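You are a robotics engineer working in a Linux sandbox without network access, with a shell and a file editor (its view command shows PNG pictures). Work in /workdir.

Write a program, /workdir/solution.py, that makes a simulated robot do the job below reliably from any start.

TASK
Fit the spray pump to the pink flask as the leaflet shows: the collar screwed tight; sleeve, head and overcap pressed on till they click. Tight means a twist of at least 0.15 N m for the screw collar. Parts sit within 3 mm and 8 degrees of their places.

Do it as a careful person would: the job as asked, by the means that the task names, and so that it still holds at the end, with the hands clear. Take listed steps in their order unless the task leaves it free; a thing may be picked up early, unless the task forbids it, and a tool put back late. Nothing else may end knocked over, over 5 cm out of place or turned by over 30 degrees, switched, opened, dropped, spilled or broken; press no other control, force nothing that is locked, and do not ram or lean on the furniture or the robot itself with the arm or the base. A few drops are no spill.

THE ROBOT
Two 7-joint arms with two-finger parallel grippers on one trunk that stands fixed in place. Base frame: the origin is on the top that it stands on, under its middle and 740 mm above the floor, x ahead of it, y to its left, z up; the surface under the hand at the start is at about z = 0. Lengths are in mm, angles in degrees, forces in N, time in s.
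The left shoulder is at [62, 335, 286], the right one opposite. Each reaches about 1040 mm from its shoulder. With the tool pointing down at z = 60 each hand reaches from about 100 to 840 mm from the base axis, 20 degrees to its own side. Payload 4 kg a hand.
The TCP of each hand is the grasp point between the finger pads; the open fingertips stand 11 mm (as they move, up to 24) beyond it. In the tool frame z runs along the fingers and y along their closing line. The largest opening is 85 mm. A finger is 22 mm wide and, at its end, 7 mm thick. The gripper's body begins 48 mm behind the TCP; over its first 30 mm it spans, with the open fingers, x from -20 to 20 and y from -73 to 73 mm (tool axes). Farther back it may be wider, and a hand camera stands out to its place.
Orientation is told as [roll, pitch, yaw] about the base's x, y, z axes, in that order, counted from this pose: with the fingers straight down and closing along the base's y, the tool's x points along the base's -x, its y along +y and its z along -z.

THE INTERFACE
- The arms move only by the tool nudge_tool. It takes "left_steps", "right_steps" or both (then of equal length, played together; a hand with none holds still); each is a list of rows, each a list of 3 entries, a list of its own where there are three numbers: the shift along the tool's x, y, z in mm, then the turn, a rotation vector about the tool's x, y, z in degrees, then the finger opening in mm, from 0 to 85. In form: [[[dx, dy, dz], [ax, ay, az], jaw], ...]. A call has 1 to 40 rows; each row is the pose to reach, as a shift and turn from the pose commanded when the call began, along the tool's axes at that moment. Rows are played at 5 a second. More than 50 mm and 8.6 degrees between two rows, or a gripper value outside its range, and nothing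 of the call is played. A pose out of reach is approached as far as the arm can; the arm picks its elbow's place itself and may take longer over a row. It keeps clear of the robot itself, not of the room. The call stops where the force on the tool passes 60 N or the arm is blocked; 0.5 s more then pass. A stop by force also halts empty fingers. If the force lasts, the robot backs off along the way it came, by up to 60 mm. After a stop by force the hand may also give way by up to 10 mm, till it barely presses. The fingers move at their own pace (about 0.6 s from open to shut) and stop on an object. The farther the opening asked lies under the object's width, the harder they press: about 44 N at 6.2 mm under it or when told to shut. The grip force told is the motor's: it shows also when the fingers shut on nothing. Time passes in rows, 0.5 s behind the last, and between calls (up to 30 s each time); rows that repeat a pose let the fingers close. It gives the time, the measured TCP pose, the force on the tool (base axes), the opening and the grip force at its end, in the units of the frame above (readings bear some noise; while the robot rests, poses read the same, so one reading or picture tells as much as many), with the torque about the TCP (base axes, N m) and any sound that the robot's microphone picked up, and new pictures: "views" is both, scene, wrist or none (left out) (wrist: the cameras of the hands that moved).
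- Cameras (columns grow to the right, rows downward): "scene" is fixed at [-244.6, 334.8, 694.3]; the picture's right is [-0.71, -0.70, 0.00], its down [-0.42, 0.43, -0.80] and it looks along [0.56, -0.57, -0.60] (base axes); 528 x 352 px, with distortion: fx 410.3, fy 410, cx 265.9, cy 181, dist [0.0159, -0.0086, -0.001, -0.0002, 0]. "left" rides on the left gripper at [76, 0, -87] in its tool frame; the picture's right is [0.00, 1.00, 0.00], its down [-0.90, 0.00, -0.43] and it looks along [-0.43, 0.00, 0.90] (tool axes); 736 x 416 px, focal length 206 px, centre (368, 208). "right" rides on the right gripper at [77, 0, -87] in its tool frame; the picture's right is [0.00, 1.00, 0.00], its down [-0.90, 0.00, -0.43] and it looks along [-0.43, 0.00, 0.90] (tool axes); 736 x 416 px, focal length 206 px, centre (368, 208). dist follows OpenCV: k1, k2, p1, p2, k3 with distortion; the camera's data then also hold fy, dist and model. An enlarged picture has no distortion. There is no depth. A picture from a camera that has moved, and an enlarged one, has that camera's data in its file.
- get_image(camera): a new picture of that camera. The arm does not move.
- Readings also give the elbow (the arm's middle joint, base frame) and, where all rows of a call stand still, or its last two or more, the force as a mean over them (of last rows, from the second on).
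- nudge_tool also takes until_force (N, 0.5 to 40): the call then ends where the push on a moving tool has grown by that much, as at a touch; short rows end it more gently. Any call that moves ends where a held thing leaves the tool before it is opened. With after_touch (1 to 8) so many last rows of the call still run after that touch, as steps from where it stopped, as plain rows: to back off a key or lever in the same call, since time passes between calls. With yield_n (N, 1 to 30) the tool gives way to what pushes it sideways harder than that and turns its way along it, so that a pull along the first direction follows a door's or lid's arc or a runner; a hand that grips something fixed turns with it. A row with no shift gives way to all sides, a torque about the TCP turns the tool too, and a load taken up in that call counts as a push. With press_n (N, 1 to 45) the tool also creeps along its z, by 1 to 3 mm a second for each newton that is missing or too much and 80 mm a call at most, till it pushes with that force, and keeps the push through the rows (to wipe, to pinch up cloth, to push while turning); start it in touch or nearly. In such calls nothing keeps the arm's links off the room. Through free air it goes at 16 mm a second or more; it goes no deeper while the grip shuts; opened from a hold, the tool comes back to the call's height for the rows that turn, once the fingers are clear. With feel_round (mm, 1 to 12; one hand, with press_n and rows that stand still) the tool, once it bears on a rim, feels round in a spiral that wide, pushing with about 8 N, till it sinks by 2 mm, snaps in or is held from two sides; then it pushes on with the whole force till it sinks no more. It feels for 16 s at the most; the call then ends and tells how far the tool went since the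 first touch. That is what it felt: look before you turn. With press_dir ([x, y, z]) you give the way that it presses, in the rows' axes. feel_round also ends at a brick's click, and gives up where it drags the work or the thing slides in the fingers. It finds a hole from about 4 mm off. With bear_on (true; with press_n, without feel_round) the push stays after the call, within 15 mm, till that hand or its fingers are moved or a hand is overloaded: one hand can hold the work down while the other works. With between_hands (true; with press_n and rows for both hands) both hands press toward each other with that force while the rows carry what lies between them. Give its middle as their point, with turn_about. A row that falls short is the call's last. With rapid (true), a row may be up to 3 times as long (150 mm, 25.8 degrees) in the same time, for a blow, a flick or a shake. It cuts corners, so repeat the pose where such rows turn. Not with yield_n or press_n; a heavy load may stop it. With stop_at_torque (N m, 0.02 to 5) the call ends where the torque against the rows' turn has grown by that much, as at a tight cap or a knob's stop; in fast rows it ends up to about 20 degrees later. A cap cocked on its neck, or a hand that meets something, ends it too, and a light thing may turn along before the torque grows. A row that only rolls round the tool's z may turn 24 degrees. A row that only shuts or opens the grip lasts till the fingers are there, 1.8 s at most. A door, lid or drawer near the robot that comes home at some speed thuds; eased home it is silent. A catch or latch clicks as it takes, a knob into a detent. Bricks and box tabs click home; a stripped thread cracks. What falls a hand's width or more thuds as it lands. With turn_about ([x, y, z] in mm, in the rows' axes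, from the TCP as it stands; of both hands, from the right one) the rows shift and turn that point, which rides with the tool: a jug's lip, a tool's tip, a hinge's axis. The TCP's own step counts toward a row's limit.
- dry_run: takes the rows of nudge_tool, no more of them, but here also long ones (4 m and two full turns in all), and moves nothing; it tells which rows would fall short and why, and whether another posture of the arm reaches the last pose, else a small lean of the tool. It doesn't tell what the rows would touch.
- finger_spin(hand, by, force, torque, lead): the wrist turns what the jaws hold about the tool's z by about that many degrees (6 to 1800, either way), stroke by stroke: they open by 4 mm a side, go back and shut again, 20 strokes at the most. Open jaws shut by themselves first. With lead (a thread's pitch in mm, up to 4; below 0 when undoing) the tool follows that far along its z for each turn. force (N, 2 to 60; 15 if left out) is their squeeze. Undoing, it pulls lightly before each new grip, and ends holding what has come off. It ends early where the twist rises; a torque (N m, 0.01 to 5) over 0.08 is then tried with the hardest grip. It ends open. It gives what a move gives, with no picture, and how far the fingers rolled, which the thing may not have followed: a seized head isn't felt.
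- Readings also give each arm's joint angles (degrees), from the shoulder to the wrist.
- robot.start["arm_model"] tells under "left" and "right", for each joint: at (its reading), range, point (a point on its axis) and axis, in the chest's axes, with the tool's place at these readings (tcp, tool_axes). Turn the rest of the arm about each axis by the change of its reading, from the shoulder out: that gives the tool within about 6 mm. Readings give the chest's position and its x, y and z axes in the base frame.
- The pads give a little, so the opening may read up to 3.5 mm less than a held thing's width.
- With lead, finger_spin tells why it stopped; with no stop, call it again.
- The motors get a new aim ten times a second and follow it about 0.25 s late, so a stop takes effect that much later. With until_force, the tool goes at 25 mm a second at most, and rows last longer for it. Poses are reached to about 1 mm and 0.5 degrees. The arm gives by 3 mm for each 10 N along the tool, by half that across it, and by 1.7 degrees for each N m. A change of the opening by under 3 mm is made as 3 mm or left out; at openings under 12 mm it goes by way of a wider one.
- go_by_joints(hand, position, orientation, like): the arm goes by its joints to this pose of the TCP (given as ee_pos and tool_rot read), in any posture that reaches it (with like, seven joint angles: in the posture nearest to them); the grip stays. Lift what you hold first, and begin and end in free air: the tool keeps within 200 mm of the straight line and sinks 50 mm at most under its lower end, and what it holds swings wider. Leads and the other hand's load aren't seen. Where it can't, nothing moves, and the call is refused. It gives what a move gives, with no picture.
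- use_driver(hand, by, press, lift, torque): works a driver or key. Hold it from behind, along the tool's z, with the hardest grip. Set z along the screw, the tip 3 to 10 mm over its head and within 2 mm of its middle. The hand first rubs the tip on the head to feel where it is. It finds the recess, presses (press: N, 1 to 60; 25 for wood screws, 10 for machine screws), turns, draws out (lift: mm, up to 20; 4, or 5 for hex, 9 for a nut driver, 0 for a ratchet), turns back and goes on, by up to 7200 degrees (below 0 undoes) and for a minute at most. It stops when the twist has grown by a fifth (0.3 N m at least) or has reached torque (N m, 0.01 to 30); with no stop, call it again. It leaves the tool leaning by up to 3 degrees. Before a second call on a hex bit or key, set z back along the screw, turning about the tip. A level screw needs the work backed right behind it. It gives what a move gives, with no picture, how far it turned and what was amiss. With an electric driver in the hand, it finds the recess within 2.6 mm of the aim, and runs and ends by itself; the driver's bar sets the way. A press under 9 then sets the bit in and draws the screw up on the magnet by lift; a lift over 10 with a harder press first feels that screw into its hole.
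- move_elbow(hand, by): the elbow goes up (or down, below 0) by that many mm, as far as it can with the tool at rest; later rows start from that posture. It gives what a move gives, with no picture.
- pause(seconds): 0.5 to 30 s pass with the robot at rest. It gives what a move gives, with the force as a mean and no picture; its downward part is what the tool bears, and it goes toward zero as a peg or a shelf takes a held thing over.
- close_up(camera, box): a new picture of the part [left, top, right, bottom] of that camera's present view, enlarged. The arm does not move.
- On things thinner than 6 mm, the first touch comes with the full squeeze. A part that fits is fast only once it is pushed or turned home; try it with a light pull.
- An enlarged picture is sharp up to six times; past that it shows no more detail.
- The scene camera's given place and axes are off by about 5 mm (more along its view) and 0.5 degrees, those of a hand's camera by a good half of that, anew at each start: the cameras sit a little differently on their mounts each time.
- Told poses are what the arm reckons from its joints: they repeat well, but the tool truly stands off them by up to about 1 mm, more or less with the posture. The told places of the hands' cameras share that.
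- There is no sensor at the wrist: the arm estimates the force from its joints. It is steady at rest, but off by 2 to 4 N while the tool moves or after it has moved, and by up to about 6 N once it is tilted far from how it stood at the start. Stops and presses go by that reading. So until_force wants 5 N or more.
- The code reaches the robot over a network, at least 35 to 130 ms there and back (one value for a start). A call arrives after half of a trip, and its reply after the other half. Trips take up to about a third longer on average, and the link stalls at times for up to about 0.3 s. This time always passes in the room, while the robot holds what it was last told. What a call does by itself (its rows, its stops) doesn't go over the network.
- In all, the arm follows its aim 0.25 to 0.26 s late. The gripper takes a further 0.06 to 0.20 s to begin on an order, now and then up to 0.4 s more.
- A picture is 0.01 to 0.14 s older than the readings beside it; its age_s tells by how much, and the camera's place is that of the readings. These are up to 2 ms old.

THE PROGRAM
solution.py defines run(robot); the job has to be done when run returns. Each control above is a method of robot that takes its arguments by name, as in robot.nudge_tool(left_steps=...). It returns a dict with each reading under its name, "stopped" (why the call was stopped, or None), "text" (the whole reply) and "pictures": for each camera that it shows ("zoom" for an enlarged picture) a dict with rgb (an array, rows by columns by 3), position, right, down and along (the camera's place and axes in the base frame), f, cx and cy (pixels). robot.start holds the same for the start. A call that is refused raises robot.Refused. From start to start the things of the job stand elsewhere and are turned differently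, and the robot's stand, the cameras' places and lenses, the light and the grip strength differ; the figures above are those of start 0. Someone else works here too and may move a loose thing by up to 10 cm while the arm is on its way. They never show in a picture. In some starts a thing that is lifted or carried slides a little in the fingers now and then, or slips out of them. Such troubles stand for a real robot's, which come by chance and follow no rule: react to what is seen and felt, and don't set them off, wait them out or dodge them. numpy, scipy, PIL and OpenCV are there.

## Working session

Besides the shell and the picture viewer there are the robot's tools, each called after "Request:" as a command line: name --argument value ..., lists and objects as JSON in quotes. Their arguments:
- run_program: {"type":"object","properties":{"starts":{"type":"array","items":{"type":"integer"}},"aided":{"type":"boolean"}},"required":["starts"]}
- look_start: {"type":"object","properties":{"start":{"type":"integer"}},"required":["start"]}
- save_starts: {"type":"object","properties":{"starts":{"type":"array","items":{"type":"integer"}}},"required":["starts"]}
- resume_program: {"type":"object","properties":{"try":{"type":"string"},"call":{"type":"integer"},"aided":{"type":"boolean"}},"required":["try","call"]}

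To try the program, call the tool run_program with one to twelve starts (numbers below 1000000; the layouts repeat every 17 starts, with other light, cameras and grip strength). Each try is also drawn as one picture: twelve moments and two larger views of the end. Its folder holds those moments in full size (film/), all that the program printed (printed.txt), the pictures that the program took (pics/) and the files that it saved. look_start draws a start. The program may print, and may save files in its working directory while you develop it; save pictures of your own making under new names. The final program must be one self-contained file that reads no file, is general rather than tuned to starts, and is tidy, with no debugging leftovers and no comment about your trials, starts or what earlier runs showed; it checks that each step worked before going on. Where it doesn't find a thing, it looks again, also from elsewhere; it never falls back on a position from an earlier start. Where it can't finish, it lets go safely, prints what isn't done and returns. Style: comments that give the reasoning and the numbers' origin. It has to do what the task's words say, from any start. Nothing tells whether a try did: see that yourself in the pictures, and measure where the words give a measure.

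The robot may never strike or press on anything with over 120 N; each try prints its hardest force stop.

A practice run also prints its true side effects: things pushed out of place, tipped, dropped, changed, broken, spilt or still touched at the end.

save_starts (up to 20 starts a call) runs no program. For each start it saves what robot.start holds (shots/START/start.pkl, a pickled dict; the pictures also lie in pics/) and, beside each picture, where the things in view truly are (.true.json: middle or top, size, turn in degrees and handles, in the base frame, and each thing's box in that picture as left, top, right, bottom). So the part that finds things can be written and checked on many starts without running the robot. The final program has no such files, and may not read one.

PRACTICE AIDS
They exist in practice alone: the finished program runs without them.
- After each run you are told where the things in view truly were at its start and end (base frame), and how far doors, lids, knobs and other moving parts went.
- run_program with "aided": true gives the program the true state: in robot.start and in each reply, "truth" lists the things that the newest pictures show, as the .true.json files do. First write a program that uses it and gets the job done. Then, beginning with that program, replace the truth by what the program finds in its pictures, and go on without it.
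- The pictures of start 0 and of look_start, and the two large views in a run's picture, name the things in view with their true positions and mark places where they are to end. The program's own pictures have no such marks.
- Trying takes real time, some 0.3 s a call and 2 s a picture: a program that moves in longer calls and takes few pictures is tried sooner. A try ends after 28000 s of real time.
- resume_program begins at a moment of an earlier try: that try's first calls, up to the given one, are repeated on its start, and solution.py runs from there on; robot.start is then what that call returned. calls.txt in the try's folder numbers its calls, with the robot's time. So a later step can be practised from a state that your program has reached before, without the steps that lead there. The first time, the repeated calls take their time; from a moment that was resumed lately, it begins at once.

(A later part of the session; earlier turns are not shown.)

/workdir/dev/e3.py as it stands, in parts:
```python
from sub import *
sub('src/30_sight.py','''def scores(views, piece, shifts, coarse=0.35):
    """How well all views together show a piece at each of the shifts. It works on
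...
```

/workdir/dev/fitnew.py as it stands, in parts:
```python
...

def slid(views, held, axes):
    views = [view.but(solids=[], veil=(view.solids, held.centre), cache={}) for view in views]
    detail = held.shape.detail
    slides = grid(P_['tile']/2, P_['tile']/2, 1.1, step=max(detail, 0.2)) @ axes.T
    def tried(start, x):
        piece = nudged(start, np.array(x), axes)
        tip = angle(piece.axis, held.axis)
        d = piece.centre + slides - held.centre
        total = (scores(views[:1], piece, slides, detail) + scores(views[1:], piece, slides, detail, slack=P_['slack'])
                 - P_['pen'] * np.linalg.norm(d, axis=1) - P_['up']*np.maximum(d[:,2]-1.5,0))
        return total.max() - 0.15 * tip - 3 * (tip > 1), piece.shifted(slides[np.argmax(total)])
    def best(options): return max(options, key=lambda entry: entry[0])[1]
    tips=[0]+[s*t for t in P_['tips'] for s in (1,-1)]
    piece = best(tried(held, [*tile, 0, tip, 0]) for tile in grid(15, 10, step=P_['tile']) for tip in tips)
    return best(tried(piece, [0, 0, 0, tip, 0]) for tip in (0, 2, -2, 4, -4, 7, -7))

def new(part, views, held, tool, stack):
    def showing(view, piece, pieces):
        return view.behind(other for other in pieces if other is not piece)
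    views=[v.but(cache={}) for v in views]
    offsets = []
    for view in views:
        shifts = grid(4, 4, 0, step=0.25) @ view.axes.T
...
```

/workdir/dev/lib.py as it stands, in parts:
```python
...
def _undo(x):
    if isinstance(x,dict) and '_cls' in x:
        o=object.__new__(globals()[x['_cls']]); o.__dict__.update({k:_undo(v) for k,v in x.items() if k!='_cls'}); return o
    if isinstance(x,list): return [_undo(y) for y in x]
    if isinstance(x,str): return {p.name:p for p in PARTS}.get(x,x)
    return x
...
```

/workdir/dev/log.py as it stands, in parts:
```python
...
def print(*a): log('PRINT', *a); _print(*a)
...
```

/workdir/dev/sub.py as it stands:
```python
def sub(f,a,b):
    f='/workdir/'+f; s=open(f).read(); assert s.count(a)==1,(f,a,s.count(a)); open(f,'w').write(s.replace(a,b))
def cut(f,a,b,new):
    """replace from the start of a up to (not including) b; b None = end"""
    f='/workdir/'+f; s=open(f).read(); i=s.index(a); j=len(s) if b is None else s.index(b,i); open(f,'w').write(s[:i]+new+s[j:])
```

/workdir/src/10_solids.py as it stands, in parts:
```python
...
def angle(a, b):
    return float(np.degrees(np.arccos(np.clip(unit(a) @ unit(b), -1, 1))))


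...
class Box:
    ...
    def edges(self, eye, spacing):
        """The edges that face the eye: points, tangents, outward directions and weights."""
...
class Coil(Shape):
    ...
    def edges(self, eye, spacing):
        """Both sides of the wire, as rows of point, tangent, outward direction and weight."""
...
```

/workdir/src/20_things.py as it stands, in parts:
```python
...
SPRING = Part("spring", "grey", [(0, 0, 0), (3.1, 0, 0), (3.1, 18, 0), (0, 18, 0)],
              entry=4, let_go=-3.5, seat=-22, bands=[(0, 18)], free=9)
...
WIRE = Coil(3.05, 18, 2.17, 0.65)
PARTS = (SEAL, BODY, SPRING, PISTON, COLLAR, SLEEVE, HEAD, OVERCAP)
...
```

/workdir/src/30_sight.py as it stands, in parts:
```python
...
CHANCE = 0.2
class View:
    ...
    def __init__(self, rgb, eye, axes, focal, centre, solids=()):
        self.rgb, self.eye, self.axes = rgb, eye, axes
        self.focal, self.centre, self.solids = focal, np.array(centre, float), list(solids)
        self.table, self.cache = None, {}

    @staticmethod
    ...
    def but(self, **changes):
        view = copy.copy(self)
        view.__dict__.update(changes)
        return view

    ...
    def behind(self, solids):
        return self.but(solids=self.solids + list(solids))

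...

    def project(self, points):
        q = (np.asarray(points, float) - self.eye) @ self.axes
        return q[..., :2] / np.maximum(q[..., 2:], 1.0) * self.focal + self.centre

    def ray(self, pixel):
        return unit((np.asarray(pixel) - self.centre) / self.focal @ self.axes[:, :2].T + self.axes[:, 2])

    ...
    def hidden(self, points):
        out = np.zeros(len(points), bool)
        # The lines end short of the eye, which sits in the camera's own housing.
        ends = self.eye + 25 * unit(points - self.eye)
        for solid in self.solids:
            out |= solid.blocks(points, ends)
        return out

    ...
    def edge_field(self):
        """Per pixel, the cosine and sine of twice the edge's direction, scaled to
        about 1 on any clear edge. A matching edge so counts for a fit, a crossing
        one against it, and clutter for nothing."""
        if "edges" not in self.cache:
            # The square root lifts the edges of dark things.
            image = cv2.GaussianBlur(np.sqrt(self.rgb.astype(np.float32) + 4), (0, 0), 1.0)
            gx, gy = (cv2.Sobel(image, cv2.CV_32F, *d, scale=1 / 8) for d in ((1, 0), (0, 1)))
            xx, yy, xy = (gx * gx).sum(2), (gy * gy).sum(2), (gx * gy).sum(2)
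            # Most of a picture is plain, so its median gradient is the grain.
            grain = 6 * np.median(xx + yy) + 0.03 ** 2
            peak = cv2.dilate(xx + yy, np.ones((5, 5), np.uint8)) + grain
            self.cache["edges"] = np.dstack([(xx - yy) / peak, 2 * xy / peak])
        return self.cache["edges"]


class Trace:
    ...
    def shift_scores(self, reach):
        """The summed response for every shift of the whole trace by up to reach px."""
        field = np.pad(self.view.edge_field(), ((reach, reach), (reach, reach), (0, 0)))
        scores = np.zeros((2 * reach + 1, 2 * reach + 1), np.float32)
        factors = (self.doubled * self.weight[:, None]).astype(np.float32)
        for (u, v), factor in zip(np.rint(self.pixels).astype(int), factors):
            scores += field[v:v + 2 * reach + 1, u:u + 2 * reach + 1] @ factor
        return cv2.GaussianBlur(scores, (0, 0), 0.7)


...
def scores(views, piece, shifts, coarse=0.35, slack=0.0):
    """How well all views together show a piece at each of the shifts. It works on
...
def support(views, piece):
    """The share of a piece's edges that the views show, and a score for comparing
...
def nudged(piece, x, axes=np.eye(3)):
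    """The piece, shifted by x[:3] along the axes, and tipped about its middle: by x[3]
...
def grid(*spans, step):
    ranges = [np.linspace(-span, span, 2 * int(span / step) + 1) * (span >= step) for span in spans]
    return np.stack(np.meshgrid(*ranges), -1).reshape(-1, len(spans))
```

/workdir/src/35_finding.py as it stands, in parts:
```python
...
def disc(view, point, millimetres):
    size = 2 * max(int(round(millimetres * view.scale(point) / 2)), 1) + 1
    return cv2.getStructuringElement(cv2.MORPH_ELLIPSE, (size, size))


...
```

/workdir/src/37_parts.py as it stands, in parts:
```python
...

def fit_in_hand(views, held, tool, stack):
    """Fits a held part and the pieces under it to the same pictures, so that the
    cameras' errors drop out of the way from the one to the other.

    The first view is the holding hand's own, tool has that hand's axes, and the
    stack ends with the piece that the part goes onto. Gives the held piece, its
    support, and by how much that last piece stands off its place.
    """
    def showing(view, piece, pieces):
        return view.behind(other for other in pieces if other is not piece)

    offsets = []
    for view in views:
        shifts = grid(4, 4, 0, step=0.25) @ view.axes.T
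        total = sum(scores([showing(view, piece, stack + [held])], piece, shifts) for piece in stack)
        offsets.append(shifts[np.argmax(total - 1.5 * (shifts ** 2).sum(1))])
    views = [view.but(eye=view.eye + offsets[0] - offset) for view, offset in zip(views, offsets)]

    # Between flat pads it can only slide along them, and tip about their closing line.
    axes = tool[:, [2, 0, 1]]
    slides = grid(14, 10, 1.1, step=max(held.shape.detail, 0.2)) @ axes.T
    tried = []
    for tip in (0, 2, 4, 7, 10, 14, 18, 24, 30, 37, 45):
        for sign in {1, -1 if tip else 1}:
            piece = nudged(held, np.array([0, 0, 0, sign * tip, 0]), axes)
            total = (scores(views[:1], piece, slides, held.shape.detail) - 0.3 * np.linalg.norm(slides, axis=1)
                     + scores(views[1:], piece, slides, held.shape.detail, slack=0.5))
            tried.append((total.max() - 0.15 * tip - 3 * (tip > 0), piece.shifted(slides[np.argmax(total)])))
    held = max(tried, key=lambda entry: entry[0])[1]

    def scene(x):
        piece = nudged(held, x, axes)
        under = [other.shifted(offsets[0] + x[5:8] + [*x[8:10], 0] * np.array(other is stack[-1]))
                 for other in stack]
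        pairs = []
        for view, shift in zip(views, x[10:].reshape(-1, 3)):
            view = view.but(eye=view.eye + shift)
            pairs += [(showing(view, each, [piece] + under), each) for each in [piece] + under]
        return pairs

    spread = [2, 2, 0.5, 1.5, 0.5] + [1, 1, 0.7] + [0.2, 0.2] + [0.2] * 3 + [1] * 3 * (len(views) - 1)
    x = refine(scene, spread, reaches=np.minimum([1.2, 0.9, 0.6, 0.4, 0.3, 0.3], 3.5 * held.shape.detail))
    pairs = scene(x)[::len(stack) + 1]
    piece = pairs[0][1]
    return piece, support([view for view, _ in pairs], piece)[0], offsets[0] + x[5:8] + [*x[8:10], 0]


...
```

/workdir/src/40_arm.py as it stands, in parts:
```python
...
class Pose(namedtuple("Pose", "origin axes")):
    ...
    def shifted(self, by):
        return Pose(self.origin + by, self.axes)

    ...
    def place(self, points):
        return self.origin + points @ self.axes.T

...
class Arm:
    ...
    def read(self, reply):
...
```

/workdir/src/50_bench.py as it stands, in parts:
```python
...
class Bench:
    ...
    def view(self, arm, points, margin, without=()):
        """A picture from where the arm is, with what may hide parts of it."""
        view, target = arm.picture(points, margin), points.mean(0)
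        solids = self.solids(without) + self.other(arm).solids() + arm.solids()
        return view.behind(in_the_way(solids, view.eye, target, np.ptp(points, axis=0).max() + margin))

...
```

View /workdir/pics/m.png

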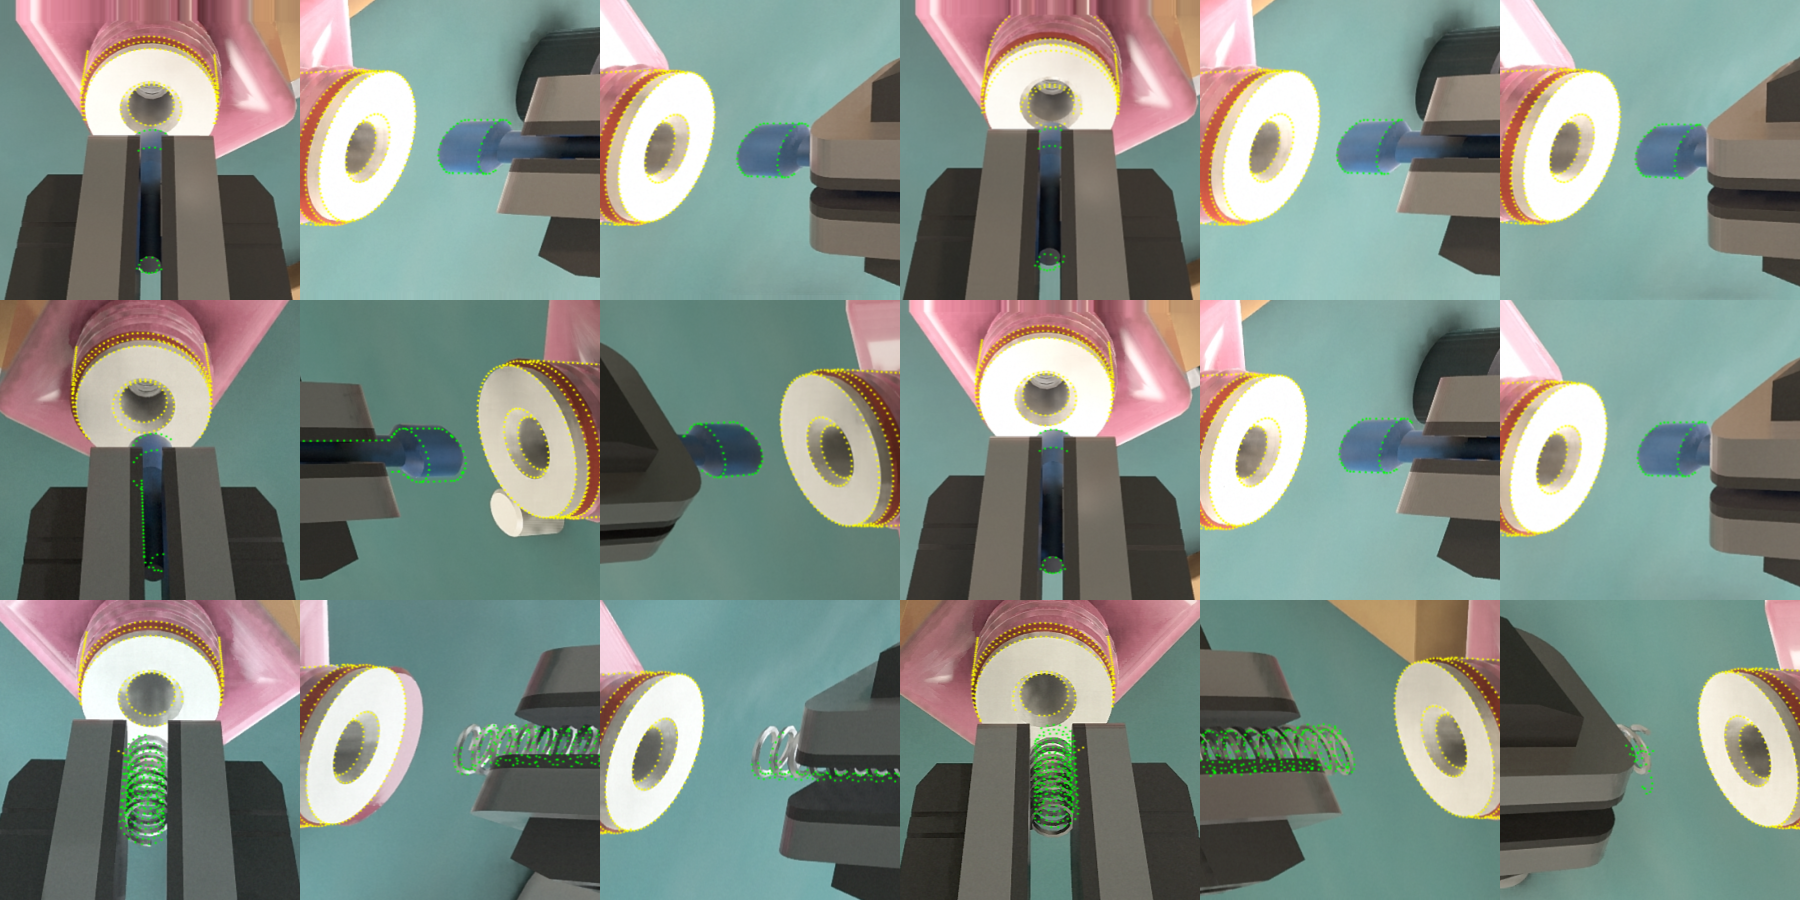

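```bash
cd /workdir/dev && sed -i "s/- P_\['pen'\] \* np.linalg.norm(d, axis=1)/- np.minimum(P_['pen'] * np.linalg.norm(d, axis=1), P_['cap'])/; s/up=0.0)/up=0.0, cap=99)/" fitnew.py && export OMP_NUM_THREADS=1 OPENBLAS_NUM_THREADS=1; for p in "cap=99" "cap=1.2" "cap=1.2,dil=0.5" ; do echo $p; P="dict(tips=(8,),$p)" python3 t52.py new spring 32; done
```

```text
cap=99
spring   n32 bad [1 6 9] med xy 0.15 share 0.32 t4.0 027s3:0258/2(9.2,6,0.25) 027s4:0252/2(1.7,5,0.27) 027s7:0318/2(0.9,0,0.32) 028s34:0300/2(1.6,2,0.26) 028s36:0413/0(0.9,0,0.29) 028s39:0259/1(1.2,3,0.29) 028s39:0259/2(1.6,3,0.29)
cap=1.2
spring   n32 bad [ 1  5 10] med xy 0.12 share 0.32 t4.0 027s3:0258/2(9.2,6,0.25) 027s7:0318/2(0.9,0,0.32) 028s34:0300/2(1.6,2,0.26) 028s36:0413/0(0.9,0,0.29) 028s36:0413/1(0.9,0,0.29) 028s36:0413/2(17.5,12,0.19) 028s39:0259/1(0.9,2,0.29)
cap=1.2,dil=0.5
spring   n32 bad [ 2  7 10] med xy 0.14 share 0.33 t3.4 027s3:0258/2(9.4,6,0.26) 028s34:0300/2(23.1,19,0.07) 028s36:0413/1(0.8,0,0.29) 028s36:0413/2(19.0,8,0.22) 028s39:0259/0(0.9,2,0.28) 028s39:0259/1(0.9,2,0.29) 028s43:0251/2(14.2,19,0.49)
```

```bash
cd /workdir/dev && cat > e13.py <<'E'
from sub import *
sub('30_sight.py','''        self.table, self.cache = None, {}
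''','''        self.table, self.veil, self.cache = None, None, {}
''')
sub('30_sight.py','''    def project(self, points):''','''    def veiled(self, point):
        """For a thing that is to be sought far round a point: rather than hiding edges
        of that thing, the solids before it blank the picture, with their own edges."""
        return self.but(solids=[], veil=(self.solids, point), cache={})

    def project(self, points):''')
sub('30_sight.py','''            self.cache["edges"] = np.dstack([(xx - yy) / peak, 2 * xy / peak])
        return self.cache["edges"]
''','''            field = np.dstack([(xx - yy) / peak, 2 * xy / peak])
            if self.veil:
                # A third layer scores the blank at chance, so that it tells nothing either way.
                blank = self.blank(*self.veil)[..., None]
                field = np.dstack([field * (1 - blank), np.float32(CHANCE) * blank])
            self.cache["edges"] = field
        return self.cache["edges"]

    def blank(self, solids, point):
        """The pixels on solids up to 40 mm behind a point, with a millimetre round them."""
        height, width = self.rgb.shape[:2]
        rays = self.ray(np.indices((width, height)).T.reshape(-1, 2))
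        covered = self.behind(solids).hidden(self.eye + (np.linalg.norm(point - self.eye) + 40) * rays)
        return cv2.dilate(covered.reshape(height, width).astype(np.uint8), disc(self, point, 2))
''')
sub('30_sight.py','''        factors = (self.doubled * self.weight[:, None]).astype(np.float32)
''','''        layers = np.column_stack([self.doubled, np.ones(len(self.doubled))])[:, :field.shape[2]]
        factors = (layers * self.weight[:, None]).astype(np.float32)
''')
s=open('../src/37_parts.py').read()
a=s.index('    # Between flat pads it can only slide'); b=s.index('    def scene(x):\n        piece = nudged(held, x, axes)')
s=s[:a]+'''    axes = tool[:, [2, 0, 1]]
    held = slid(views, held, axes)

'''+s[b:]
s=s.replace('''def fit_in_hand(views''','''def slid(views, held, axes):
    """Roughly where a held piece has got to. Between flat pads it can only slide along
    them and tip about their closing line, which is the last of the axes."""
    views, detail = [view.veiled(held.centre) for view in views], held.shape.detail
    # An outline holds good for 2.5 mm each way, so it is drawn anew every 5 mm.
    slides = grid(2.5, 2.5, 1.1, step=max(detail, 0.2)) @ axes.T

    def best(start, tiles, tips):
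        tried = []
        for tile, tip in itertools.product(tiles, {0, *tips, *np.negative(tips)}):
            piece = nudged(start, np.array([*tile, 0, tip, 0]), axes)
            total = scores(views[:1], piece, slides, detail) + scores(views[1:], piece, slides, detail, slack=0.5)
            # Most often it sits as it was taken; any other place needs the better proof.
            total -= 0.3 * np.linalg.norm(piece.centre + slides - held.centre, axis=1)
            tipped = angle(piece.axis, held.axis)
            tried.append((total.max() - 0.15 * tipped - 3 * (tipped > 1), piece.shifted(slides[np.argmax(total)])))
        return max(tried, key=lambda entry: entry[0])[1]

    return best(best(held, grid(15, 10, step=5), (5, 12, 21, 32)), [(0, 0)], (2, 4, 6))


def fit_in_hand(views''')
s=s.replace('''    stack ends with the piece that the part goes onto. Gives the held piece, its
    support, and by how much that last piece stands off its place.
''','''    stack ends with the piece that the part goes onto. Gives the held piece, the
    supports of both, and by how much that last piece stands off its place.
''')
s=s.replace('''    pairs = scene(x)[::len(stack) + 1]
    piece = pairs[0][1]
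    return piece, support([view for view, _ in pairs], piece)[0], offsets[0] + x[5:8] + [*x[8:10], 0]
''','''    own, mate = (scene(x)[first::len(stack) + 1] for first in (0, len(stack)))
    shares = [support([view for view, _ in pairs], pairs[0][1])[0] for pairs in (own, mate)]
    return own[0][1], shares, offsets[0] + x[5:8] + [*x[8:10], 0]
''')
open('../src/37_parts.py','w').write(s)
E
cp -r ../src /tmp/src_029; cp -r ../src /workdir/dev/src_029; python3 e13.py && cat > t55.py <<'E'
from lib import *
from lib import _undo
from multiprocessing import Pool
def part_of(held):
    return SPRING if abs(held.shape.radius-3.1)<.3 and held.shape.high<20 else min(PARTS,key=lambda p:abs(p.shape.high-held.shape.high)+abs(p.shape.radius-held.shape.radius))
def load(f):
    views,held,tool,st=_undo(pickle.load(open(f,'rb')))[-4:]
    part=part_of(held); held.shape=WIRE if part is SPRING else part.shape
    return part,[v.but(veil=None) for v in views],held,tool,st
def one(f):
    part,views,held,tool,st=load(f); t0=time.time(); p,s,o=fit_in_hand(views,held,tool,st)
    return f,(part.name,p.foot,p.axis,s,o,time.time()-t0,(p.foot-held.foot)@tool)
if __name__=='__main__':
    fs=sorted(f for r in sys.argv[2:] for f in glob.glob(f'/workdir/runs/{r}_*/k/*fit_in_hand*.pkl'))
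    with Pool(2) as P: pickle.dump(dict(P.map(one,fs,1)),open(sys.argv[1],'wb'))
E
export OMP_NUM_THREADS=1 OPENBLAS_NUM_THREADS=1; nohup python3 t55.py new.pkl 028 029 030 > t55.out 2>&1 &
sleep 5; cat t55.out
```

```text
python3.13: can't open file '/workdir/dev/t55.py': [Errno 2] No such file or directoryTraceback (most recent call last):
  File "/workdir/dev/e13.py", line 2, in <module>
    sub('30_sight.py','''        self.table, self.cache = None, {}
    ~~~^^^^^^^^^^^^^^^^^^^^^^^^^^^^^^^^^^^^^^^^^^^^^^^^^^^^^^^^^^^
    ''','''        self.table, self.veil, self.cache = None, None, {}
    ^^^^^^^^^^^^^^^^^^^^^^^^^^^^^^^^^^^^^^^^^^^^^^^^^^^^^^^^^^^^^^^^^
    ''')
    ^^^^
  File "/workdir/dev/sub.py", line 2, in sub
    f='/workdir/'+f; s=open(f).read(); assert s.count(a)==1,(f,a,s.count(a)); open(f,'w').write(s.replace(a,b))
                       ~~~~^^^
FileNotFoundError: [Errno 2] No such file or directory: '/workdir/30_sight.py'
```

```bash
cd /workdir && for s in 43 46 40; do echo == $s; W=200 dev/L 030_start$s 0 9999 | awk '/take head/{p=1} p' | grep -E "YAW spray head|nozzle <|insert|press|label|reach_down|heard|inspect" | cut -c1-150 | tail -32; done
```

```text
== 43
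 890 [608] YAW spray head -94.0 [312, 46, 44] 0
 906 [622] YAW spray head -108.0 [349, -50, 140] 0
 909 [623] YAW spray head -108.0 [351, -50, 140] 0
 911 [625] YAW spray head -108.0 [350, -49, 140] 1
 912 [627] YAW spray head -108.0 [350, -49, 138] 0
 913 [628] YAW spray head -108.0 [351, -50, 137] 0
 914 [629] YAW spray head -109.0 [351, -49, 136] 0
 915 [630] YAW spray head -109.0 [351, -49, 135] 0
 916 [631] YAW spray head -109.0 [351, -49, 134] 0
 917 [632] YAW spray head -109.0 [350, -49, 131] 0
 918 [633] YAW spray head -108.0 [351, -50, 129] 0
 919 [633] ! nudge_tool heard: snap
 919 [634] YAW spray head -108.0 [350, -51, 131] 0
 920 [634] insert right head ([349.83 -50.23 148.07] t0.3 y40) [-0 0 1.] -> True at[349.4 -51.2 149.4] F[0.9 2.2 3.3] T[350, -51, 131] tilt0 z[124, 13
 920 [635] YAW spray head -108.0 [350, -50, 132] 0
 930 [642] inspect head -> <[351.03 -50.96 125.54] ax[-0.01 0.01 1 ]> T[350, -50, 132] tilt0 z[125, 139] yaw-108.0 
 936 [648] label_side -> 180.56 
 938 [651] nozzle <[351.03 -50.96 125.54] ax[-0.01 0.01 1 ]> 180.56 -> 160.50 T[350, -50, 132] tilt0 z[125, 139] yaw-108.0 
 953 [663] reach_down head <[351.03 -50.96 125.54] ax[-0.01 0.01 1 ]> 23.00 4 -> right T[350, -50, 132] tilt0 z[125, 139] yaw-108.0 
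 954 [665] YAW spray head -88.0 [350, -50, 132] 0
 957 [666] YAW spray head -88.0 [349, -50, 132] 0
 966 [673] inspect head -> <[350.8 -50.64 125.6 ] ax[-0.01 0.01 1 ]> T[349, -50, 132] tilt0 z[125, 139] yaw-88.0 
 969 [676] nozzle <[350.8 -50.64 125.6 ] ax[-0.01 0.01 1 ]> 180.56 -> 181.65 T[349, -50, 132] tilt0 z[125, 139] yaw-88.0 
 1028 [718] YAW spray head -88.0 [350, -50, 132] 0
 1031 [719] insert right overcap ([350.66 -49.43 153.95] t0.4 y40) [-0 -0 1.] -> True at[350.7 -49.4 154.2] F[-0.2 0.7 0.4] T[350, -50, 126] tilt0 z[1
 1040 [727] inspect overcap -> <[351.39 -50.3 105.87] ax[-0 0 1.]> T[350, -50, 125] tilt0 z[105, 146] 
 1052 [737] reach_down overcap <[351.39 -50.3 105.87] ax[-0 0 1.]> 10 44.03 -> right T[350, -50, 125] tilt0 z[105, 146] 
 1059 [744] ! nudge_tool heard: snap
 1060 [746] YAW spray head -86.0 [351, -47, 132] 8
 1062 [746] press overcap <[351.39 -50.3 105.87] ax[-0 0 1.]> -> None T[350, -50, 124] tilt0 z[104, 145] 
 1067 [752] inspect overcap -> <[351.33 -50.32 104.65] ax[-0 0 1.]> T[350, -50, 124] tilt0 z[104, 145] 
== 46
 972 [647] YAW spray head 155.0 [220, -173, 7] 0
 974 [648] YAW spray head 155.0 [221, -173, 44] 0
 994 [663] YAW spray head -174.0 [350, 50, 141] 0
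 996 [664] YAW spray head -174.0 [350, 50, 140] 0
 998 [667] YAW spray head -174.0 [351, 50, 139] 0
 1000 [668] YAW spray head -173.0 [351, 49, 138] 0
 1001 [669] YAW spray head -173.0 [351, 49, 137] 0
 1002 [670] YAW spray head -173.0 [351, 49, 136] 1
 1003 [671] YAW spray head -174.0 [351, 49, 134] 0
 1004 [672] YAW spray head -173.0 [351, 50, 134] 0
 1005 [673] YAW spray head -174.0 [349, 51, 129] 1
 1006 [673] ! nudge_tool heard: snap
 1006 [674] YAW spray head -174.0 [348, 51, 130] 1
 1007 [674] insert left head ([350.01 50.43 148.45] t0.1 y-40) [0 0 1.] -> True at[348.6 51 148.3] F[0.6 -0.5 8.8] T[348, 51, 130] tilt1 z[123, 137] y
 1007 [675] YAW spray head -174.0 [350, 50, 132] 3
 1017 [682] inspect head -> <[349.82 50.35 124.97] ax[0.01 -0.01 1 ]> T[350, 50, 132] tilt3 z[124, 139] yaw-174.0 
 1029 [688] label_side -> 180.03 
 1041 [697] nozzle <[349.82 50.35 124.97] ax[0.01 -0.01 1 ]> 180.03 -> 96.14 T[350, 50, 132] tilt3 z[124, 139] yaw-174.0 
 1057 [709] reach_down head <[349.82 50.35 124.97] ax[0.01 -0.01 1 ]> 23.00 4 -> left T[350, 50, 132] tilt3 z[124, 139] yaw-174.0 
 1058 [711] YAW spray head -90.0 [351, 50, 132] 4
 1062 [712] YAW spray head -90.0 [350, 50, 132] 3
 1072 [719] inspect head -> <[350.2 50.13 124.63] ax[0.03 0.04 1 ]> T[350, 50, 132] tilt3 z[124, 139] yaw-90.0 
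 1075 [722] nozzle <[350.2 50.13 124.63] ax[0.03 0.04 1 ]> 180.03 -> 180.82 T[350, 50, 132] tilt3 z[124, 139] yaw-90.0 
 1156 [771] insert left overcap ([340.71 38.93 134.89] t89.8 y-95) [-0 0 1.] -> True at[340.4 39.3 134.9] F[4.6 1.7 -2.2] T[350, 50, 126] tilt0 z[105,
 1168 [779] inspect overcap -> <[350.09 50.46 104.81] ax[0 0 1.]> T[350, 50, 125] tilt0 z[105, 146] 
 1183 [791] reach_down overcap <[350.09 50.46 104.81] ax[0 0 1.]> 10 44.01 -> left T[350, 50, 125] tilt0 z[105, 146] 
 1188 [796] ! nudge_tool heard: snap
 1191 [798] press overcap <[350.09 50.46 104.81] ax[0 0 1.]> -> None T[350, 50, 124] tilt0 z[104, 145] 
 1197 [804] inspect overcap -> <[350.19 50.14 103.51] ax[-0 0 1.]> T[350, 50, 124] tilt0 z[104, 145] 
== 40
 863 [552] YAW spray head -3.0 [250, -101, 136] 1
 864 [553] YAW spray head -3.0 [250, -101, 135] 1
 865 [554] YAW spray head -2.0 [250, -100, 134] 1
 866 [555] YAW spray head -1.0 [250, -101, 133] 2
 867 [556] YAW spray head -1.0 [250, -100, 133] 2
 868 [556] insert left head ([250 -99.3 148.79] t0.3 y-70) [-0 0 1.] -> True at[250 -98.6 148.7] F[-1.5 -1.3 6.4] T[250, -100, 133] tilt2 z[126, 141] 
 868 [557] YAW spray head -1.0 [251, -101, 134] 1
 878 [564] inspect head -> <[249.62 -100.16 126.91] ax[0.03 -0.01 1 ]> T[251, -101, 134] tilt1 z[127, 141] yaw-1.0 
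 889 [573] reach_down head <[249.62 -100.16 126.91] ax[0.03 -0.01 1 ]> 0 17.23 -> left T[251, -101, 134] tilt1 z[127, 141] yaw-1.0 
 889 [574] YAW spray head -1.0 [250, -101, 134] 1
 890 [575] YAW spray head -1.0 [251, -101, 134] 2
 894 [579] YAW spray head -1.0 [251, -102, 133] 1
 895 [580] YAW spray head -1.0 [251, -101, 129] 1
 896 [580] ! nudge_tool heard: snap
 896 [581] YAW spray head -1.0 [251, -100, 129] 0
 897 [582] YAW spray head -1.0 [250, -99, 131] 2
 899 [582] press head <[249.62 -100.16 126.91] ax[0.03 -0.01 1 ]> -> None T[250, -99, 131] tilt2 z[124, 139] yaw-1.0 
 905 [588] inspect head -> <[249.3 -99.22 124.2 ] ax[-0.01 0.02 1 ]> T[250, -99, 131] tilt2 z[124, 139] yaw-1.0 
 912 [594] label_side -> 180.32 
 919 [600] nozzle <[249.3 -99.22 124.2 ] ax[-0.01 0.02 1 ]> 180.32 -> -92.93 T[250, -99, 131] tilt2 z[124, 139] yaw-1.0 
 938 [613] reach_down head <[249.3 -99.22 124.2 ] ax[-0.01 0.02 1 ]> 23.00 4 -> left T[250, -99, 131] tilt2 z[124, 139] yaw-1.0 
 938 [614] YAW spray head -1.0 [250, -100, 131] 2
 939 [615] YAW spray head -88.0 [248, -100, 131] 2
 944 [616] YAW spray head -88.0 [250, -99, 131] 2
 953 [623] inspect head -> <[249.02 -99.44 123.76] ax[0.04 0.03 1 ]> T[250, -99, 131] tilt2 z[124, 139] yaw-88.0 
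 956 [626] nozzle <[249.02 -99.44 123.76] ax[0.04 0.03 1 ]> 180.32 -> -178.85 T[250, -99, 131] tilt2 z[124, 139] yaw-88.0 
 1021 [669] insert right overcap ([252.37 -95.53 155.35] t14.7 y50) [-0 0 1.] -> True at[252.6 -95.6 155.2] F[0.8 -1.6 -0.6] T[250, -99, 126] tilt0 z[
 1031 [677] inspect overcap -> <[249.66 -99.45 104.94] ax[-0 -0 1.]> T[250, -100, 125] tilt0 z[105, 146] 
 1047 [689] reach_down overcap <[249.66 -99.45 104.94] ax[-0 -0 1.]> 10 44.05 -> right T[250, -100, 125] tilt0 z[105, 146] 
 1051 [693] ! nudge_tool heard: snap
 1054 [695] press overcap <[249.66 -99.45 104.94] ax[-0 -0 1.]> -> None T[250, -100, 124] tilt0 z[104, 145] 
 1060 [701] inspect overcap -> <[249.5 -99.74 103.68] ax[0 0 1.]> T[250, -100, 124] tilt0 z[104, 145] 
```

```bash
cd /workdir/dev && sed -i "s/sub('30_sight.py'/sub('src\/30_sight.py'/" e13.py && python3 e13.py && cat > t55.py <<'E'
from lib import *
from lib import _undo
from multiprocessing import Pool
def part_of(held):
    return SPRING if abs(held.shape.radius-3.1)<.3 and held.shape.high<20 else min(PARTS,key=lambda p:abs(p.shape.high-held.shape.high)+abs(p.shape.radius-held.shape.radius))
def load(f):
    views,held,tool,st=_undo(pickle.load(open(f,'rb')))[-4:]
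    part=part_of(held); held.shape=WIRE if part is SPRING else part.shape
    return part,[v.but(veil=None) for v in views],held,tool,st
def one(f):
    part,views,held,tool,st=load(f); t0=time.time(); p,s,o=fit_in_hand(views,held,tool,st)
    return f,(part.name,p.foot,p.axis,s,o,time.time()-t0,(p.foot-held.foot)@tool)
if __name__=='__main__':
    fs=sorted(f for r in sys.argv[2:] for f in glob.glob(f'/workdir/runs/{r}_*/k/*fit_in_hand*.pkl'))
    with Pool(2) as P: pickle.dump(dict(P.map(one,fs,1)),open(sys.argv[1],'wb'))
E
sed -i "s/o.__dict__.update({k:_undo(v) for k,v in x.items() if k!='_cls'}); return o/o.__dict__.update({k:_undo(v) for k,v in x.items() if k!='_cls'}); (x['_cls']=='View') and o.__dict__.setdefault('veil',None); return o/" lib.py
export OMP_NUM_THREADS=1 OPENBLAS_NUM_THREADS=1; nohup python3 t55.py new.pkl 028 029 030 > t55.out 2>&1 &
sleep 5; cat t55.out; cd ..; W=200 dev/L 030_start43 1030 1075; grep -h "YAW" runs/030_start43/log.txt | grep -v "spray head" | tail -12
```

```text
 1031 [719] insert right overcap ([350.66 -49.43 153.95] t0.4 y40) [-0 -0 1.] -> True at[350.7 -49.4 154.2] F[-0.2 0.7 0.4] T[350, -50, 126] tilt0 z[105, 147] 
 1040 [727] inspect overcap -> <[351.39 -50.3 105.87] ax[-0 0 1.]> T[350, -50, 125] tilt0 z[105, 146] 
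 1052 [737] reach_down overcap <[351.39 -50.3 105.87] ax[-0 0 1.]> 10 44.03 -> right T[350, -50, 125] tilt0 z[105, 146] 
 1053 [738] [350.4 -49 172.1] F[0.7 -0.6 0 ]
 1054 [739] [350.8 -50.3 169.9] F[-0.3 1.3 -0.2]
 1055 [740] [351.1 -50 169.6] F[-0.3 -0.3 5.5]
 1056 [741] [351.6 -49 169.6] F[-0.8 -0.7 10.9]
 1057 [742] [351.5 -48.9 169.5] F[-1.4 -1.3 14 ]
 1058 [743] [351.4 -49 169.4] F[-1.4 -1.4 17.2]
 1059 [744] ! nudge_tool heard: snap
 1059 [744] [351.6 -49.8 168.4] F[-1.9 -1.9 22 ]
 1060 [745] [351.4 -50 168.6] F[0.6 0.8 10 ]
 1060 [746] YAW pump piston -96.0 [350, -49, 118] 8
 1060 [746] YAW spray head -86.0 [351, -47, 132] 8
 1062 [746] press overcap <[351.39 -50.3 105.87] ax[-0 0 1.]> -> None T[350, -50, 124] tilt0 z[104, 145] 
 1067 [752] inspect overcap -> <[351.33 -50.32 104.65] ax[-0 0 1.]> T[350, -50, 124] tilt0 z[104, 145] 
 1067 [752] install overcap -> None T[350, -50, 124] tilt0 z[104, 145] cpu6
 1075 [756] withdraw -> None 
 1075 [756] END cpu 66.67120383
  652 [488]       YAW square spray flask -90.0 [350.0, -50.0, 58.0] 0
  653 [489]       YAW pump piston -118.0 [350.0, -50.0, 117.0] 1
  653 [489]       YAW square spray flask -89.0 [350.0, -50.0, 58.0] 0
  914 [629]       YAW pump piston -118.0 [351.0, -50.0, 117.0] 2
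  915 [630]       YAW pump piston -118.0 [351.0, -49.0, 117.0] 3
  916 [631]       YAW pump piston -118.0 [351.0, -50.0, 116.0] 3
  917 [632]       YAW pump piston -118.0 [350.0, -50.0, 116.0] 2
  919 [634]       YAW pump piston -118.0 [350.0, -51.0, 117.0] 0
  920 [635]       YAW pump piston -118.0 [350.0, -50.0, 118.0] 0
  954 [665]       YAW pump piston -98.0 [349.0, -50.0, 118.0] 0
 1028 [718]       YAW pump piston -98.0 [350.0, -50.0, 118.0] 0
 1060 [746]       YAW pump piston -96.0 [350.0, -49.0, 118.0] 8
```

```bash
cd /workdir && cp solution.py dev/solution_030.py && cat > solution.py <<'E'
import numpy as np
def run(robot):
    def show(tag, r):
        T={t['name']:t for t in r.get('truth') or []}
        f=lambda n: (n.split()[-1], T[n]['centre'], T[n]['tilt'], T[n]['yaw']) if n in T else ''
        print(tag, r.get('time'), r.get('right_ee_pos'), r.get('right_force'), r.get('heard'), *[f(n) for n in ('spray head','spray overcap')])
        return r
    def go(dz, n=2): return robot.nudge_tool(right_steps=[[[0,0,dz],[0,0,0],10]]*n)
    show('start', robot.start)
    for i in range(14):
        r=show('push', go(2.4))
        if 'snap' in str(r.get('heard')): break
    for i in range(3): show('pause', robot.pause(seconds=1))
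    for i in range(4): show('ease', go(-2.5))
    for i in range(2): show('up', go(-8))
E
```

```text
(no output)
```

Request:
resume_program --try "030_start43" --call 737 --aided true

```text
start 43: the program ran to its end; ended at 1069 s after 16 calls; force stops 0; side effects: none; picture: runs/031_start43/film.png
truly, at the start (base frame, mm): neck seal middle [394.0, 169.0, 5.0], turned 45.0 degrees; pump body middle [260.0, 244.0, 54.0], turned -92.0 degrees; pump spring middle [251.0, -157.0, 9.0], turned -150.0 degrees; pump piston middle [256.0, 106.0, 30.0], turned -92.0 degrees; screw collar middle [413.0, -335.0, 13.0], turned 45.0 degrees; collar sleeve middle [255.0, 10.0, 11.0], turned 48.0 degrees; spray head middle [312.0, 45.0, 7.0], turned -94.0 degrees; spray overcap middle [357.0, -141.0, 21.0], turned -50.0 degrees; leaflet middle [562.0, -12.0, 133.0], turned -83.0 degrees; square spray flask middle [350.0, -50.0, 58.0], turned -90.0 degrees; pump holder middle [258.0, 176.0, 41.0], turned -92.0 degrees; closure holder middle [314.0, -246.0, 9.0], turned -88.0 degrees
truly, at the end (base frame, mm): neck seal middle [350.0, -50.0, 105.0], turned 7.0 degrees; pump spring middle [350.0, -50.0, 95.0], turned -113.0 degrees; pump piston middle [350.0, -50.0, 118.0], turned -98.0 degrees; screw collar middle [350.0, -49.0, 107.0], turned -104.0 degrees; collar sleeve middle [350.0, -49.0, 106.0], turned 27.0 degrees; spray head middle [350.0, -50.0, 132.0], turned -89.0 degrees; spray overcap middle [350.0, -49.0, 124.0], turned -53.0 degrees; square spray flask middle [350.0, -49.0, 58.0], turned -90.0 degrees; leaflet middle [562.0, -12.0, 133.0], turned -83.0 degrees; closure holder middle [314.0, -246.0, 9.0], turned -88.0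 degrees; pump holder middle [258.0, 175.0, 41.0], turned -92.0 degrees
start 1052.2 [351.1, -50.0, 174.2] [-0.1, 1.4, 0.4] None ('head', [350.0, -50.0, 132.0], 0, -88.0) ('overcap', [350.0, -50.0, 125.0], 0, -53.0)
push 1053.2 [350.5, -49.2, 172.1] [0.6, -0.6, 0.0] None ('head', [350.0, -50.0, 132.0], 0, -88.0) ('overcap', [350.0, -50.0, 125.0], 0, -53.0)
push 1054.1 [350.2, -49.7, 170.0] [0.8, -0.1, 0.7] None ('head', [350.0, -50.0, 132.0], 0, -88.0) ('overcap', [350.0, -50.0, 125.0], 0, -53.0)
push 1055.0 [350.6, -49.4, 169.8] [-1.0, -0.8, 5.6] None ('head', [350.0, -50.0, 132.0], 0, -88.0) ('overcap', [350.0, -50.0, 125.0], 0, -53.0)
push 1056.0 [351.0, -49.0, 169.6] [-1.4, -1.3, 8.8] None ('head', [350.0, -50.0, 132.0], 0, -88.0) ('overcap', [350.0, -49.0, 125.0], 0, -53.0)
push 1057.0 [351.0, -48.9, 169.5] [-1.6, -1.8, 13.0] None ('head', [350.0, -50.0, 132.0], 0, -88.0) ('overcap', [350.0, -49.0, 125.0], 0, -53.0)
push 1057.9 [351.1, -48.9, 169.4] [-2.2, -2.4, 17.1] None ('head', [350.0, -50.0, 132.0], 0, -88.0) ('overcap', [351.0, -49.0, 125.0], 0, -53.0)
push 1058.9 [351.0, -49.1, 168.4] [-3.1, -3.3, 23.2] snap ('head', [350.0, -50.0, 132.0], 0, -88.0) ('overcap', [350.0, -50.0, 124.0], 1, -53.0)
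pause 1060.4 [351.1, -49.0, 168.4] [-2.9, -3.3, 23.1] None ('head', [350.0, -50.0, 132.0], 0, -88.0) ('overcap', [350.0, -49.0, 124.0], 1, -53.0)
pause 1061.9 [351.1, -49.0, 168.4] [-2.9, -3.1, 23.1] None ('head', [350.0, -50.0, 132.0], 0, -89.0) ('overcap', [350.0, -49.0, 124.0], 1, -53.0)
pause 1063.5 [351.1, -48.9, 168.4] [-2.7, -3.0, 23.1] None ('head', [350.0, -50.0, 132.0], 0, -89.0) ('overcap', [350.0, -49.0, 124.0], 1, -53.0)
ease 1064.4 [351.1, -49.0, 168.5] [-1.2, -1.6, 16.7] None ('head', [350.0, -50.0, 132.0], 0, -89.0) ('overcap', [350.0, -49.0, 124.0], 0, -53.0)
ease 1065.4 [351.0, -49.1, 168.6] [-0.5, -0.8, 12.4] None ('head', [350.0, -50.0, 132.0], 0, -89.0) ('overcap', [350.0, -49.0, 124.0], 0, -53.0)
ease 1066.3 [350.9, -49.1, 168.6] [0.3, 0.0, 8.0] None ('head', [350.0, -50.0, 132.0], 0, -89.0) ('overcap', [350.0, -49.0, 124.0], 0, -53.0)
ease 1067.3 [350.7, -49.3, 168.8] [1.2, 1.4, 2.2] None ('head', [350.0, -50.0, 132.0], 0, -89.0) ('overcap', [350.0, -50.0, 124.0], 0, -53.0)
up 1068.2 [350.1, -49.7, 175.3] [-0.4, 1.3, -0.9] None ('head', [350.0, -50.0, 132.0], 0, -89.0) ('overcap', [350.0, -49.0, 124.0], 0, -53.0)
up 1069.2 [350.1, -49.9, 183.7] [0.8, 0.8, -1.6] None ('head', [350.0, -50.0, 132.0], 0, -89.0) ('overcap', [350.0, -49.0, 124.0], 0, -53.0)
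```

```bash
cd /workdir && cat > solution.py <<'E'
import numpy as np
def run(robot):
    def st(r):
        T={t['name']:t for t in r.get('truth') or []}
        h=T['spray head']; return f"{h['centre'][:2]} t{h['tilt']} y{h['yaw']} F{r['right_force'][2]}"
    def go(*dz, xy=(0,0)): return robot.nudge_tool(right_steps=[[[*xy,z],[0,0,0],10] for z in dz])
    rng=np.random.default_rng(0)
    for k in range(10):
        for i in range(14):
            r=go(2.4,2.4,xy=rng.uniform(-.6,.6,2))
            if 'snap' in str(r.get('heard')) or (k and r['right_force'][2]>21): break
        a=st(r); f=r['right_force'][2]
        b=st(go(-f*.3,-f*.3)); r=go(-5,-10,-15,-30,-45,-45,-45); c=st(r)
        print(k,a,'|',b,'|',c)
        go(15,30,40,40,40)
E
```

```text
(no output)
```

Request:
resume_program --try "030_start43" --call 737 --aided true

```text
start 43: the program crashed; ended at 1059 s after 7 calls; force stops 0; side effects: sp cover is still touched; picture: runs/032_start43/film.png
truly, at the start (base frame, mm): neck seal middle [394.0, 169.0, 5.0], turned 45.0 degrees; pump body middle [260.0, 244.0, 54.0], turned -92.0 degrees; pump spring middle [251.0, -157.0, 9.0], turned -150.0 degrees; pump piston middle [256.0, 106.0, 30.0], turned -92.0 degrees; screw collar middle [413.0, -335.0, 13.0], turned 45.0 degrees; collar sleeve middle [255.0, 10.0, 11.0], turned 48.0 degrees; spray head middle [312.0, 45.0, 7.0], turned -94.0 degrees; spray overcap middle [357.0, -141.0, 21.0], turned -50.0 degrees; leaflet middle [562.0, -12.0, 133.0], turned -83.0 degrees; square spray flask middle [350.0, -50.0, 58.0], turned -90.0 degrees; pump holder middle [258.0, 176.0, 41.0], turned -92.0 degrees; closure holder middle [314.0, -246.0, 9.0], turned -88.0 degrees
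truly, at the end (base frame, mm): collar sleeve middle [351.0, -49.0, 106.0], turned 27.0 degrees; spray overcap middle [351.0, -49.0, 124.0], turned -53.0 degrees; square spray flask middle [351.0, -49.0, 58.0], turned -90.0 degrees; leaflet middle [562.0, -12.0, 133.0], turned -83.0 degrees; closure holder middle [314.0, -246.0, 9.0], turned -88.0 degrees; pump holder middle [258.0, 175.0, 41.0], turned -92.0 degrees
Traceback (most recent call last):
  File "solution.py", line 12, in run
    a=st(r); f=r['right_force'][2]
  File "solution.py", line 5, in st
    h=T['spray head']; return f"{h['centre'][:2]} t{h['tilt']} y{h['yaw']} F{r['right_force'][2]}"
      ~^^^^^^^^^^^^^^
KeyError: 'spray head'
```

```bash
cd /workdir && python3 - <<'E'
s=open('solution.py').read()
s=s.replace("""h=T['spray head']; return f"{h['centre'][:2]} t{h['tilt']} y{h['yaw']} F{r['right_force'][2]}\"""","""h=T.get('spray head') or T.get('pump piston'); return (f"{h['name'][-4:]}{h['centre'][:2]} t{h['tilt']} y{h['yaw']}" if h else '-')+f" F{r['right_force'][2]}\"""")
open('solution.py','w').write(s)
E
cat solution.py | head -6
```

```text
import numpy as np
def run(robot):
    def st(r):
        T={t['name']:t for t in r.get('truth') or []}
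        h=T.get('spray head') or T.get('pump piston'); return (f"{h['name'][-4:]}{h['centre'][:2]} t{h['tilt']} y{h['yaw']}" if h else '-')+f" F{r['right_force'][2]}"
    def go(*dz, xy=(0,0)): return robot.nudge_tool(right_steps=[[[*xy,z],[0,0,0],10] for z in dz])
```

Request:
resume_program --try "030_start43" --call 737 --aided true

```text
start 43: the program ran to its end; ended at 1146 s after 82 calls; force stops 0; side effects: none; picture: runs/033_start43/film.png
truly, at the start (base frame, mm): neck seal middle [394.0, 169.0, 5.0], turned 45.0 degrees; pump body middle [260.0, 244.0, 54.0], turned -92.0 degrees; pump spring middle [251.0, -157.0, 9.0], turned -150.0 degrees; pump piston middle [256.0, 106.0, 30.0], turned -92.0 degrees; screw collar middle [413.0, -335.0, 13.0], turned 45.0 degrees; collar sleeve middle [255.0, 10.0, 11.0], turned 48.0 degrees; spray head middle [312.0, 45.0, 7.0], turned -94.0 degrees; spray overcap middle [357.0, -141.0, 21.0], turned -50.0 degrees; leaflet middle [562.0, -12.0, 133.0], turned -83.0 degrees; square spray flask middle [350.0, -50.0, 58.0], turned -90.0 degrees; pump holder middle [258.0, 176.0, 41.0], turned -92.0 degrees; closure holder middle [314.0, -246.0, 9.0], turned -88.0 degrees
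truly, at the end (base frame, mm): collar sleeve middle [350.0, -49.0, 106.0], turned 26.0 degrees; spray overcap middle [350.0, -49.0, 124.0], turned -53.0 degrees; square spray flask middle [350.0, -49.0, 58.0], turned -90.0 degrees; leaflet middle [562.0, -12.0, 133.0], turned -83.0 degrees; closure holder middle [314.0, -246.0, 9.0], turned -88.0 degrees; pump holder middle [258.0, 175.0, 41.0], turned -92.0 degrees
0 - F23.0 | - F8.9 | - F-2.0
1 - F22.7 | - F9.5 | - F-2.9
2 - F24.5 | - F10.0 | - F-2.3
3 - F23.2 | - F9.3 | - F-2.7
4 - F22.6 | - F8.6 | - F-2.4
5 - F23.1 | - F9.2 | - F-3.3
6 - F22.5 | - F10.7 | - F-2.6
7 - F22.9 | - F11.3 | - F-2.8
8 - F22.2 | - F10.4 | - F-2.2
9 - F25.3 | - F9.5 | - F-2.1
```

```bash
cd /workdir && W=200 dev/L 030_start43 990 1032 | cut -c1-220; sed -n '700,722p' runs/030_start43/calls.txt | tr '\n' ';'; cat dev/t55.out; ls dev/new.pkl
```

```text
 1001 [698] take overcap G(right held<[0 0 49.14] ax[0 0 -1.]> spin312 open47) -> None w36.8 ([357.1 -140.5 85.9] t0.3 y42) T[357, -141, 58] tilt0 z[37, 78] 
 1004 [700] carry right [36] 44.70 -> ([350.41 -50.05 155 ] t0.1 y40) 
 1014 [709] align right overcap [-0 -0 1.] -> ([350.66 -49.43 153.95] t0.4 y40) now([350.1 -50 199.8] t0.5 y40) held<[-0.16 0.3 48.51] ax[-0.01 -0 -1 ]> T[350, -50, 172] tilt1 z[151, 192] 
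 1028 [717] slipped right -> False 
 1028 [718] YAW pump piston -98.0 [350, -50, 118] 0
 1028 [718] YAW spray head -88.0 [350, -50, 132] 0
 1031 [719] insert right overcap ([350.66 -49.43 153.95] t0.4 y40) [-0 -0 1.] -> True at[350.7 -49.4 154.2] F[-0.2 0.7 0.4] T[350, -50, 126] tilt0 z[105, 147] 
700 1004.3 s nudge_tool;701 1004.5 s dry_run;702 1007.7 s nudge_tool;703 1007.7 s close_up;704 1008.0 s dry_run;705 1010.9 s nudge_tool;706 1011.0 s close_up;707 1011.1 s dry_run;708 1014.4 s nudge_tool;709 1014.5 s close_up;710 1017.0 s nudge_tool;711 1019.4 s nudge_tool;712 1021.7 s nudge_tool;713 1024.0 s nudge_tool;714 1025.2 s nudge_tool;715 1026.3 s nudge_tool;716 1027.5 s nudge_tool;717 1027.5 s close_up;718 1029.9 s nudge_tool;719 1031.1 s nudge_tool;720 1032.4 s nudge_tool;721 1034.5 s nudge_tool;722 1034.8 s dry_run;dev/new.pkl
```

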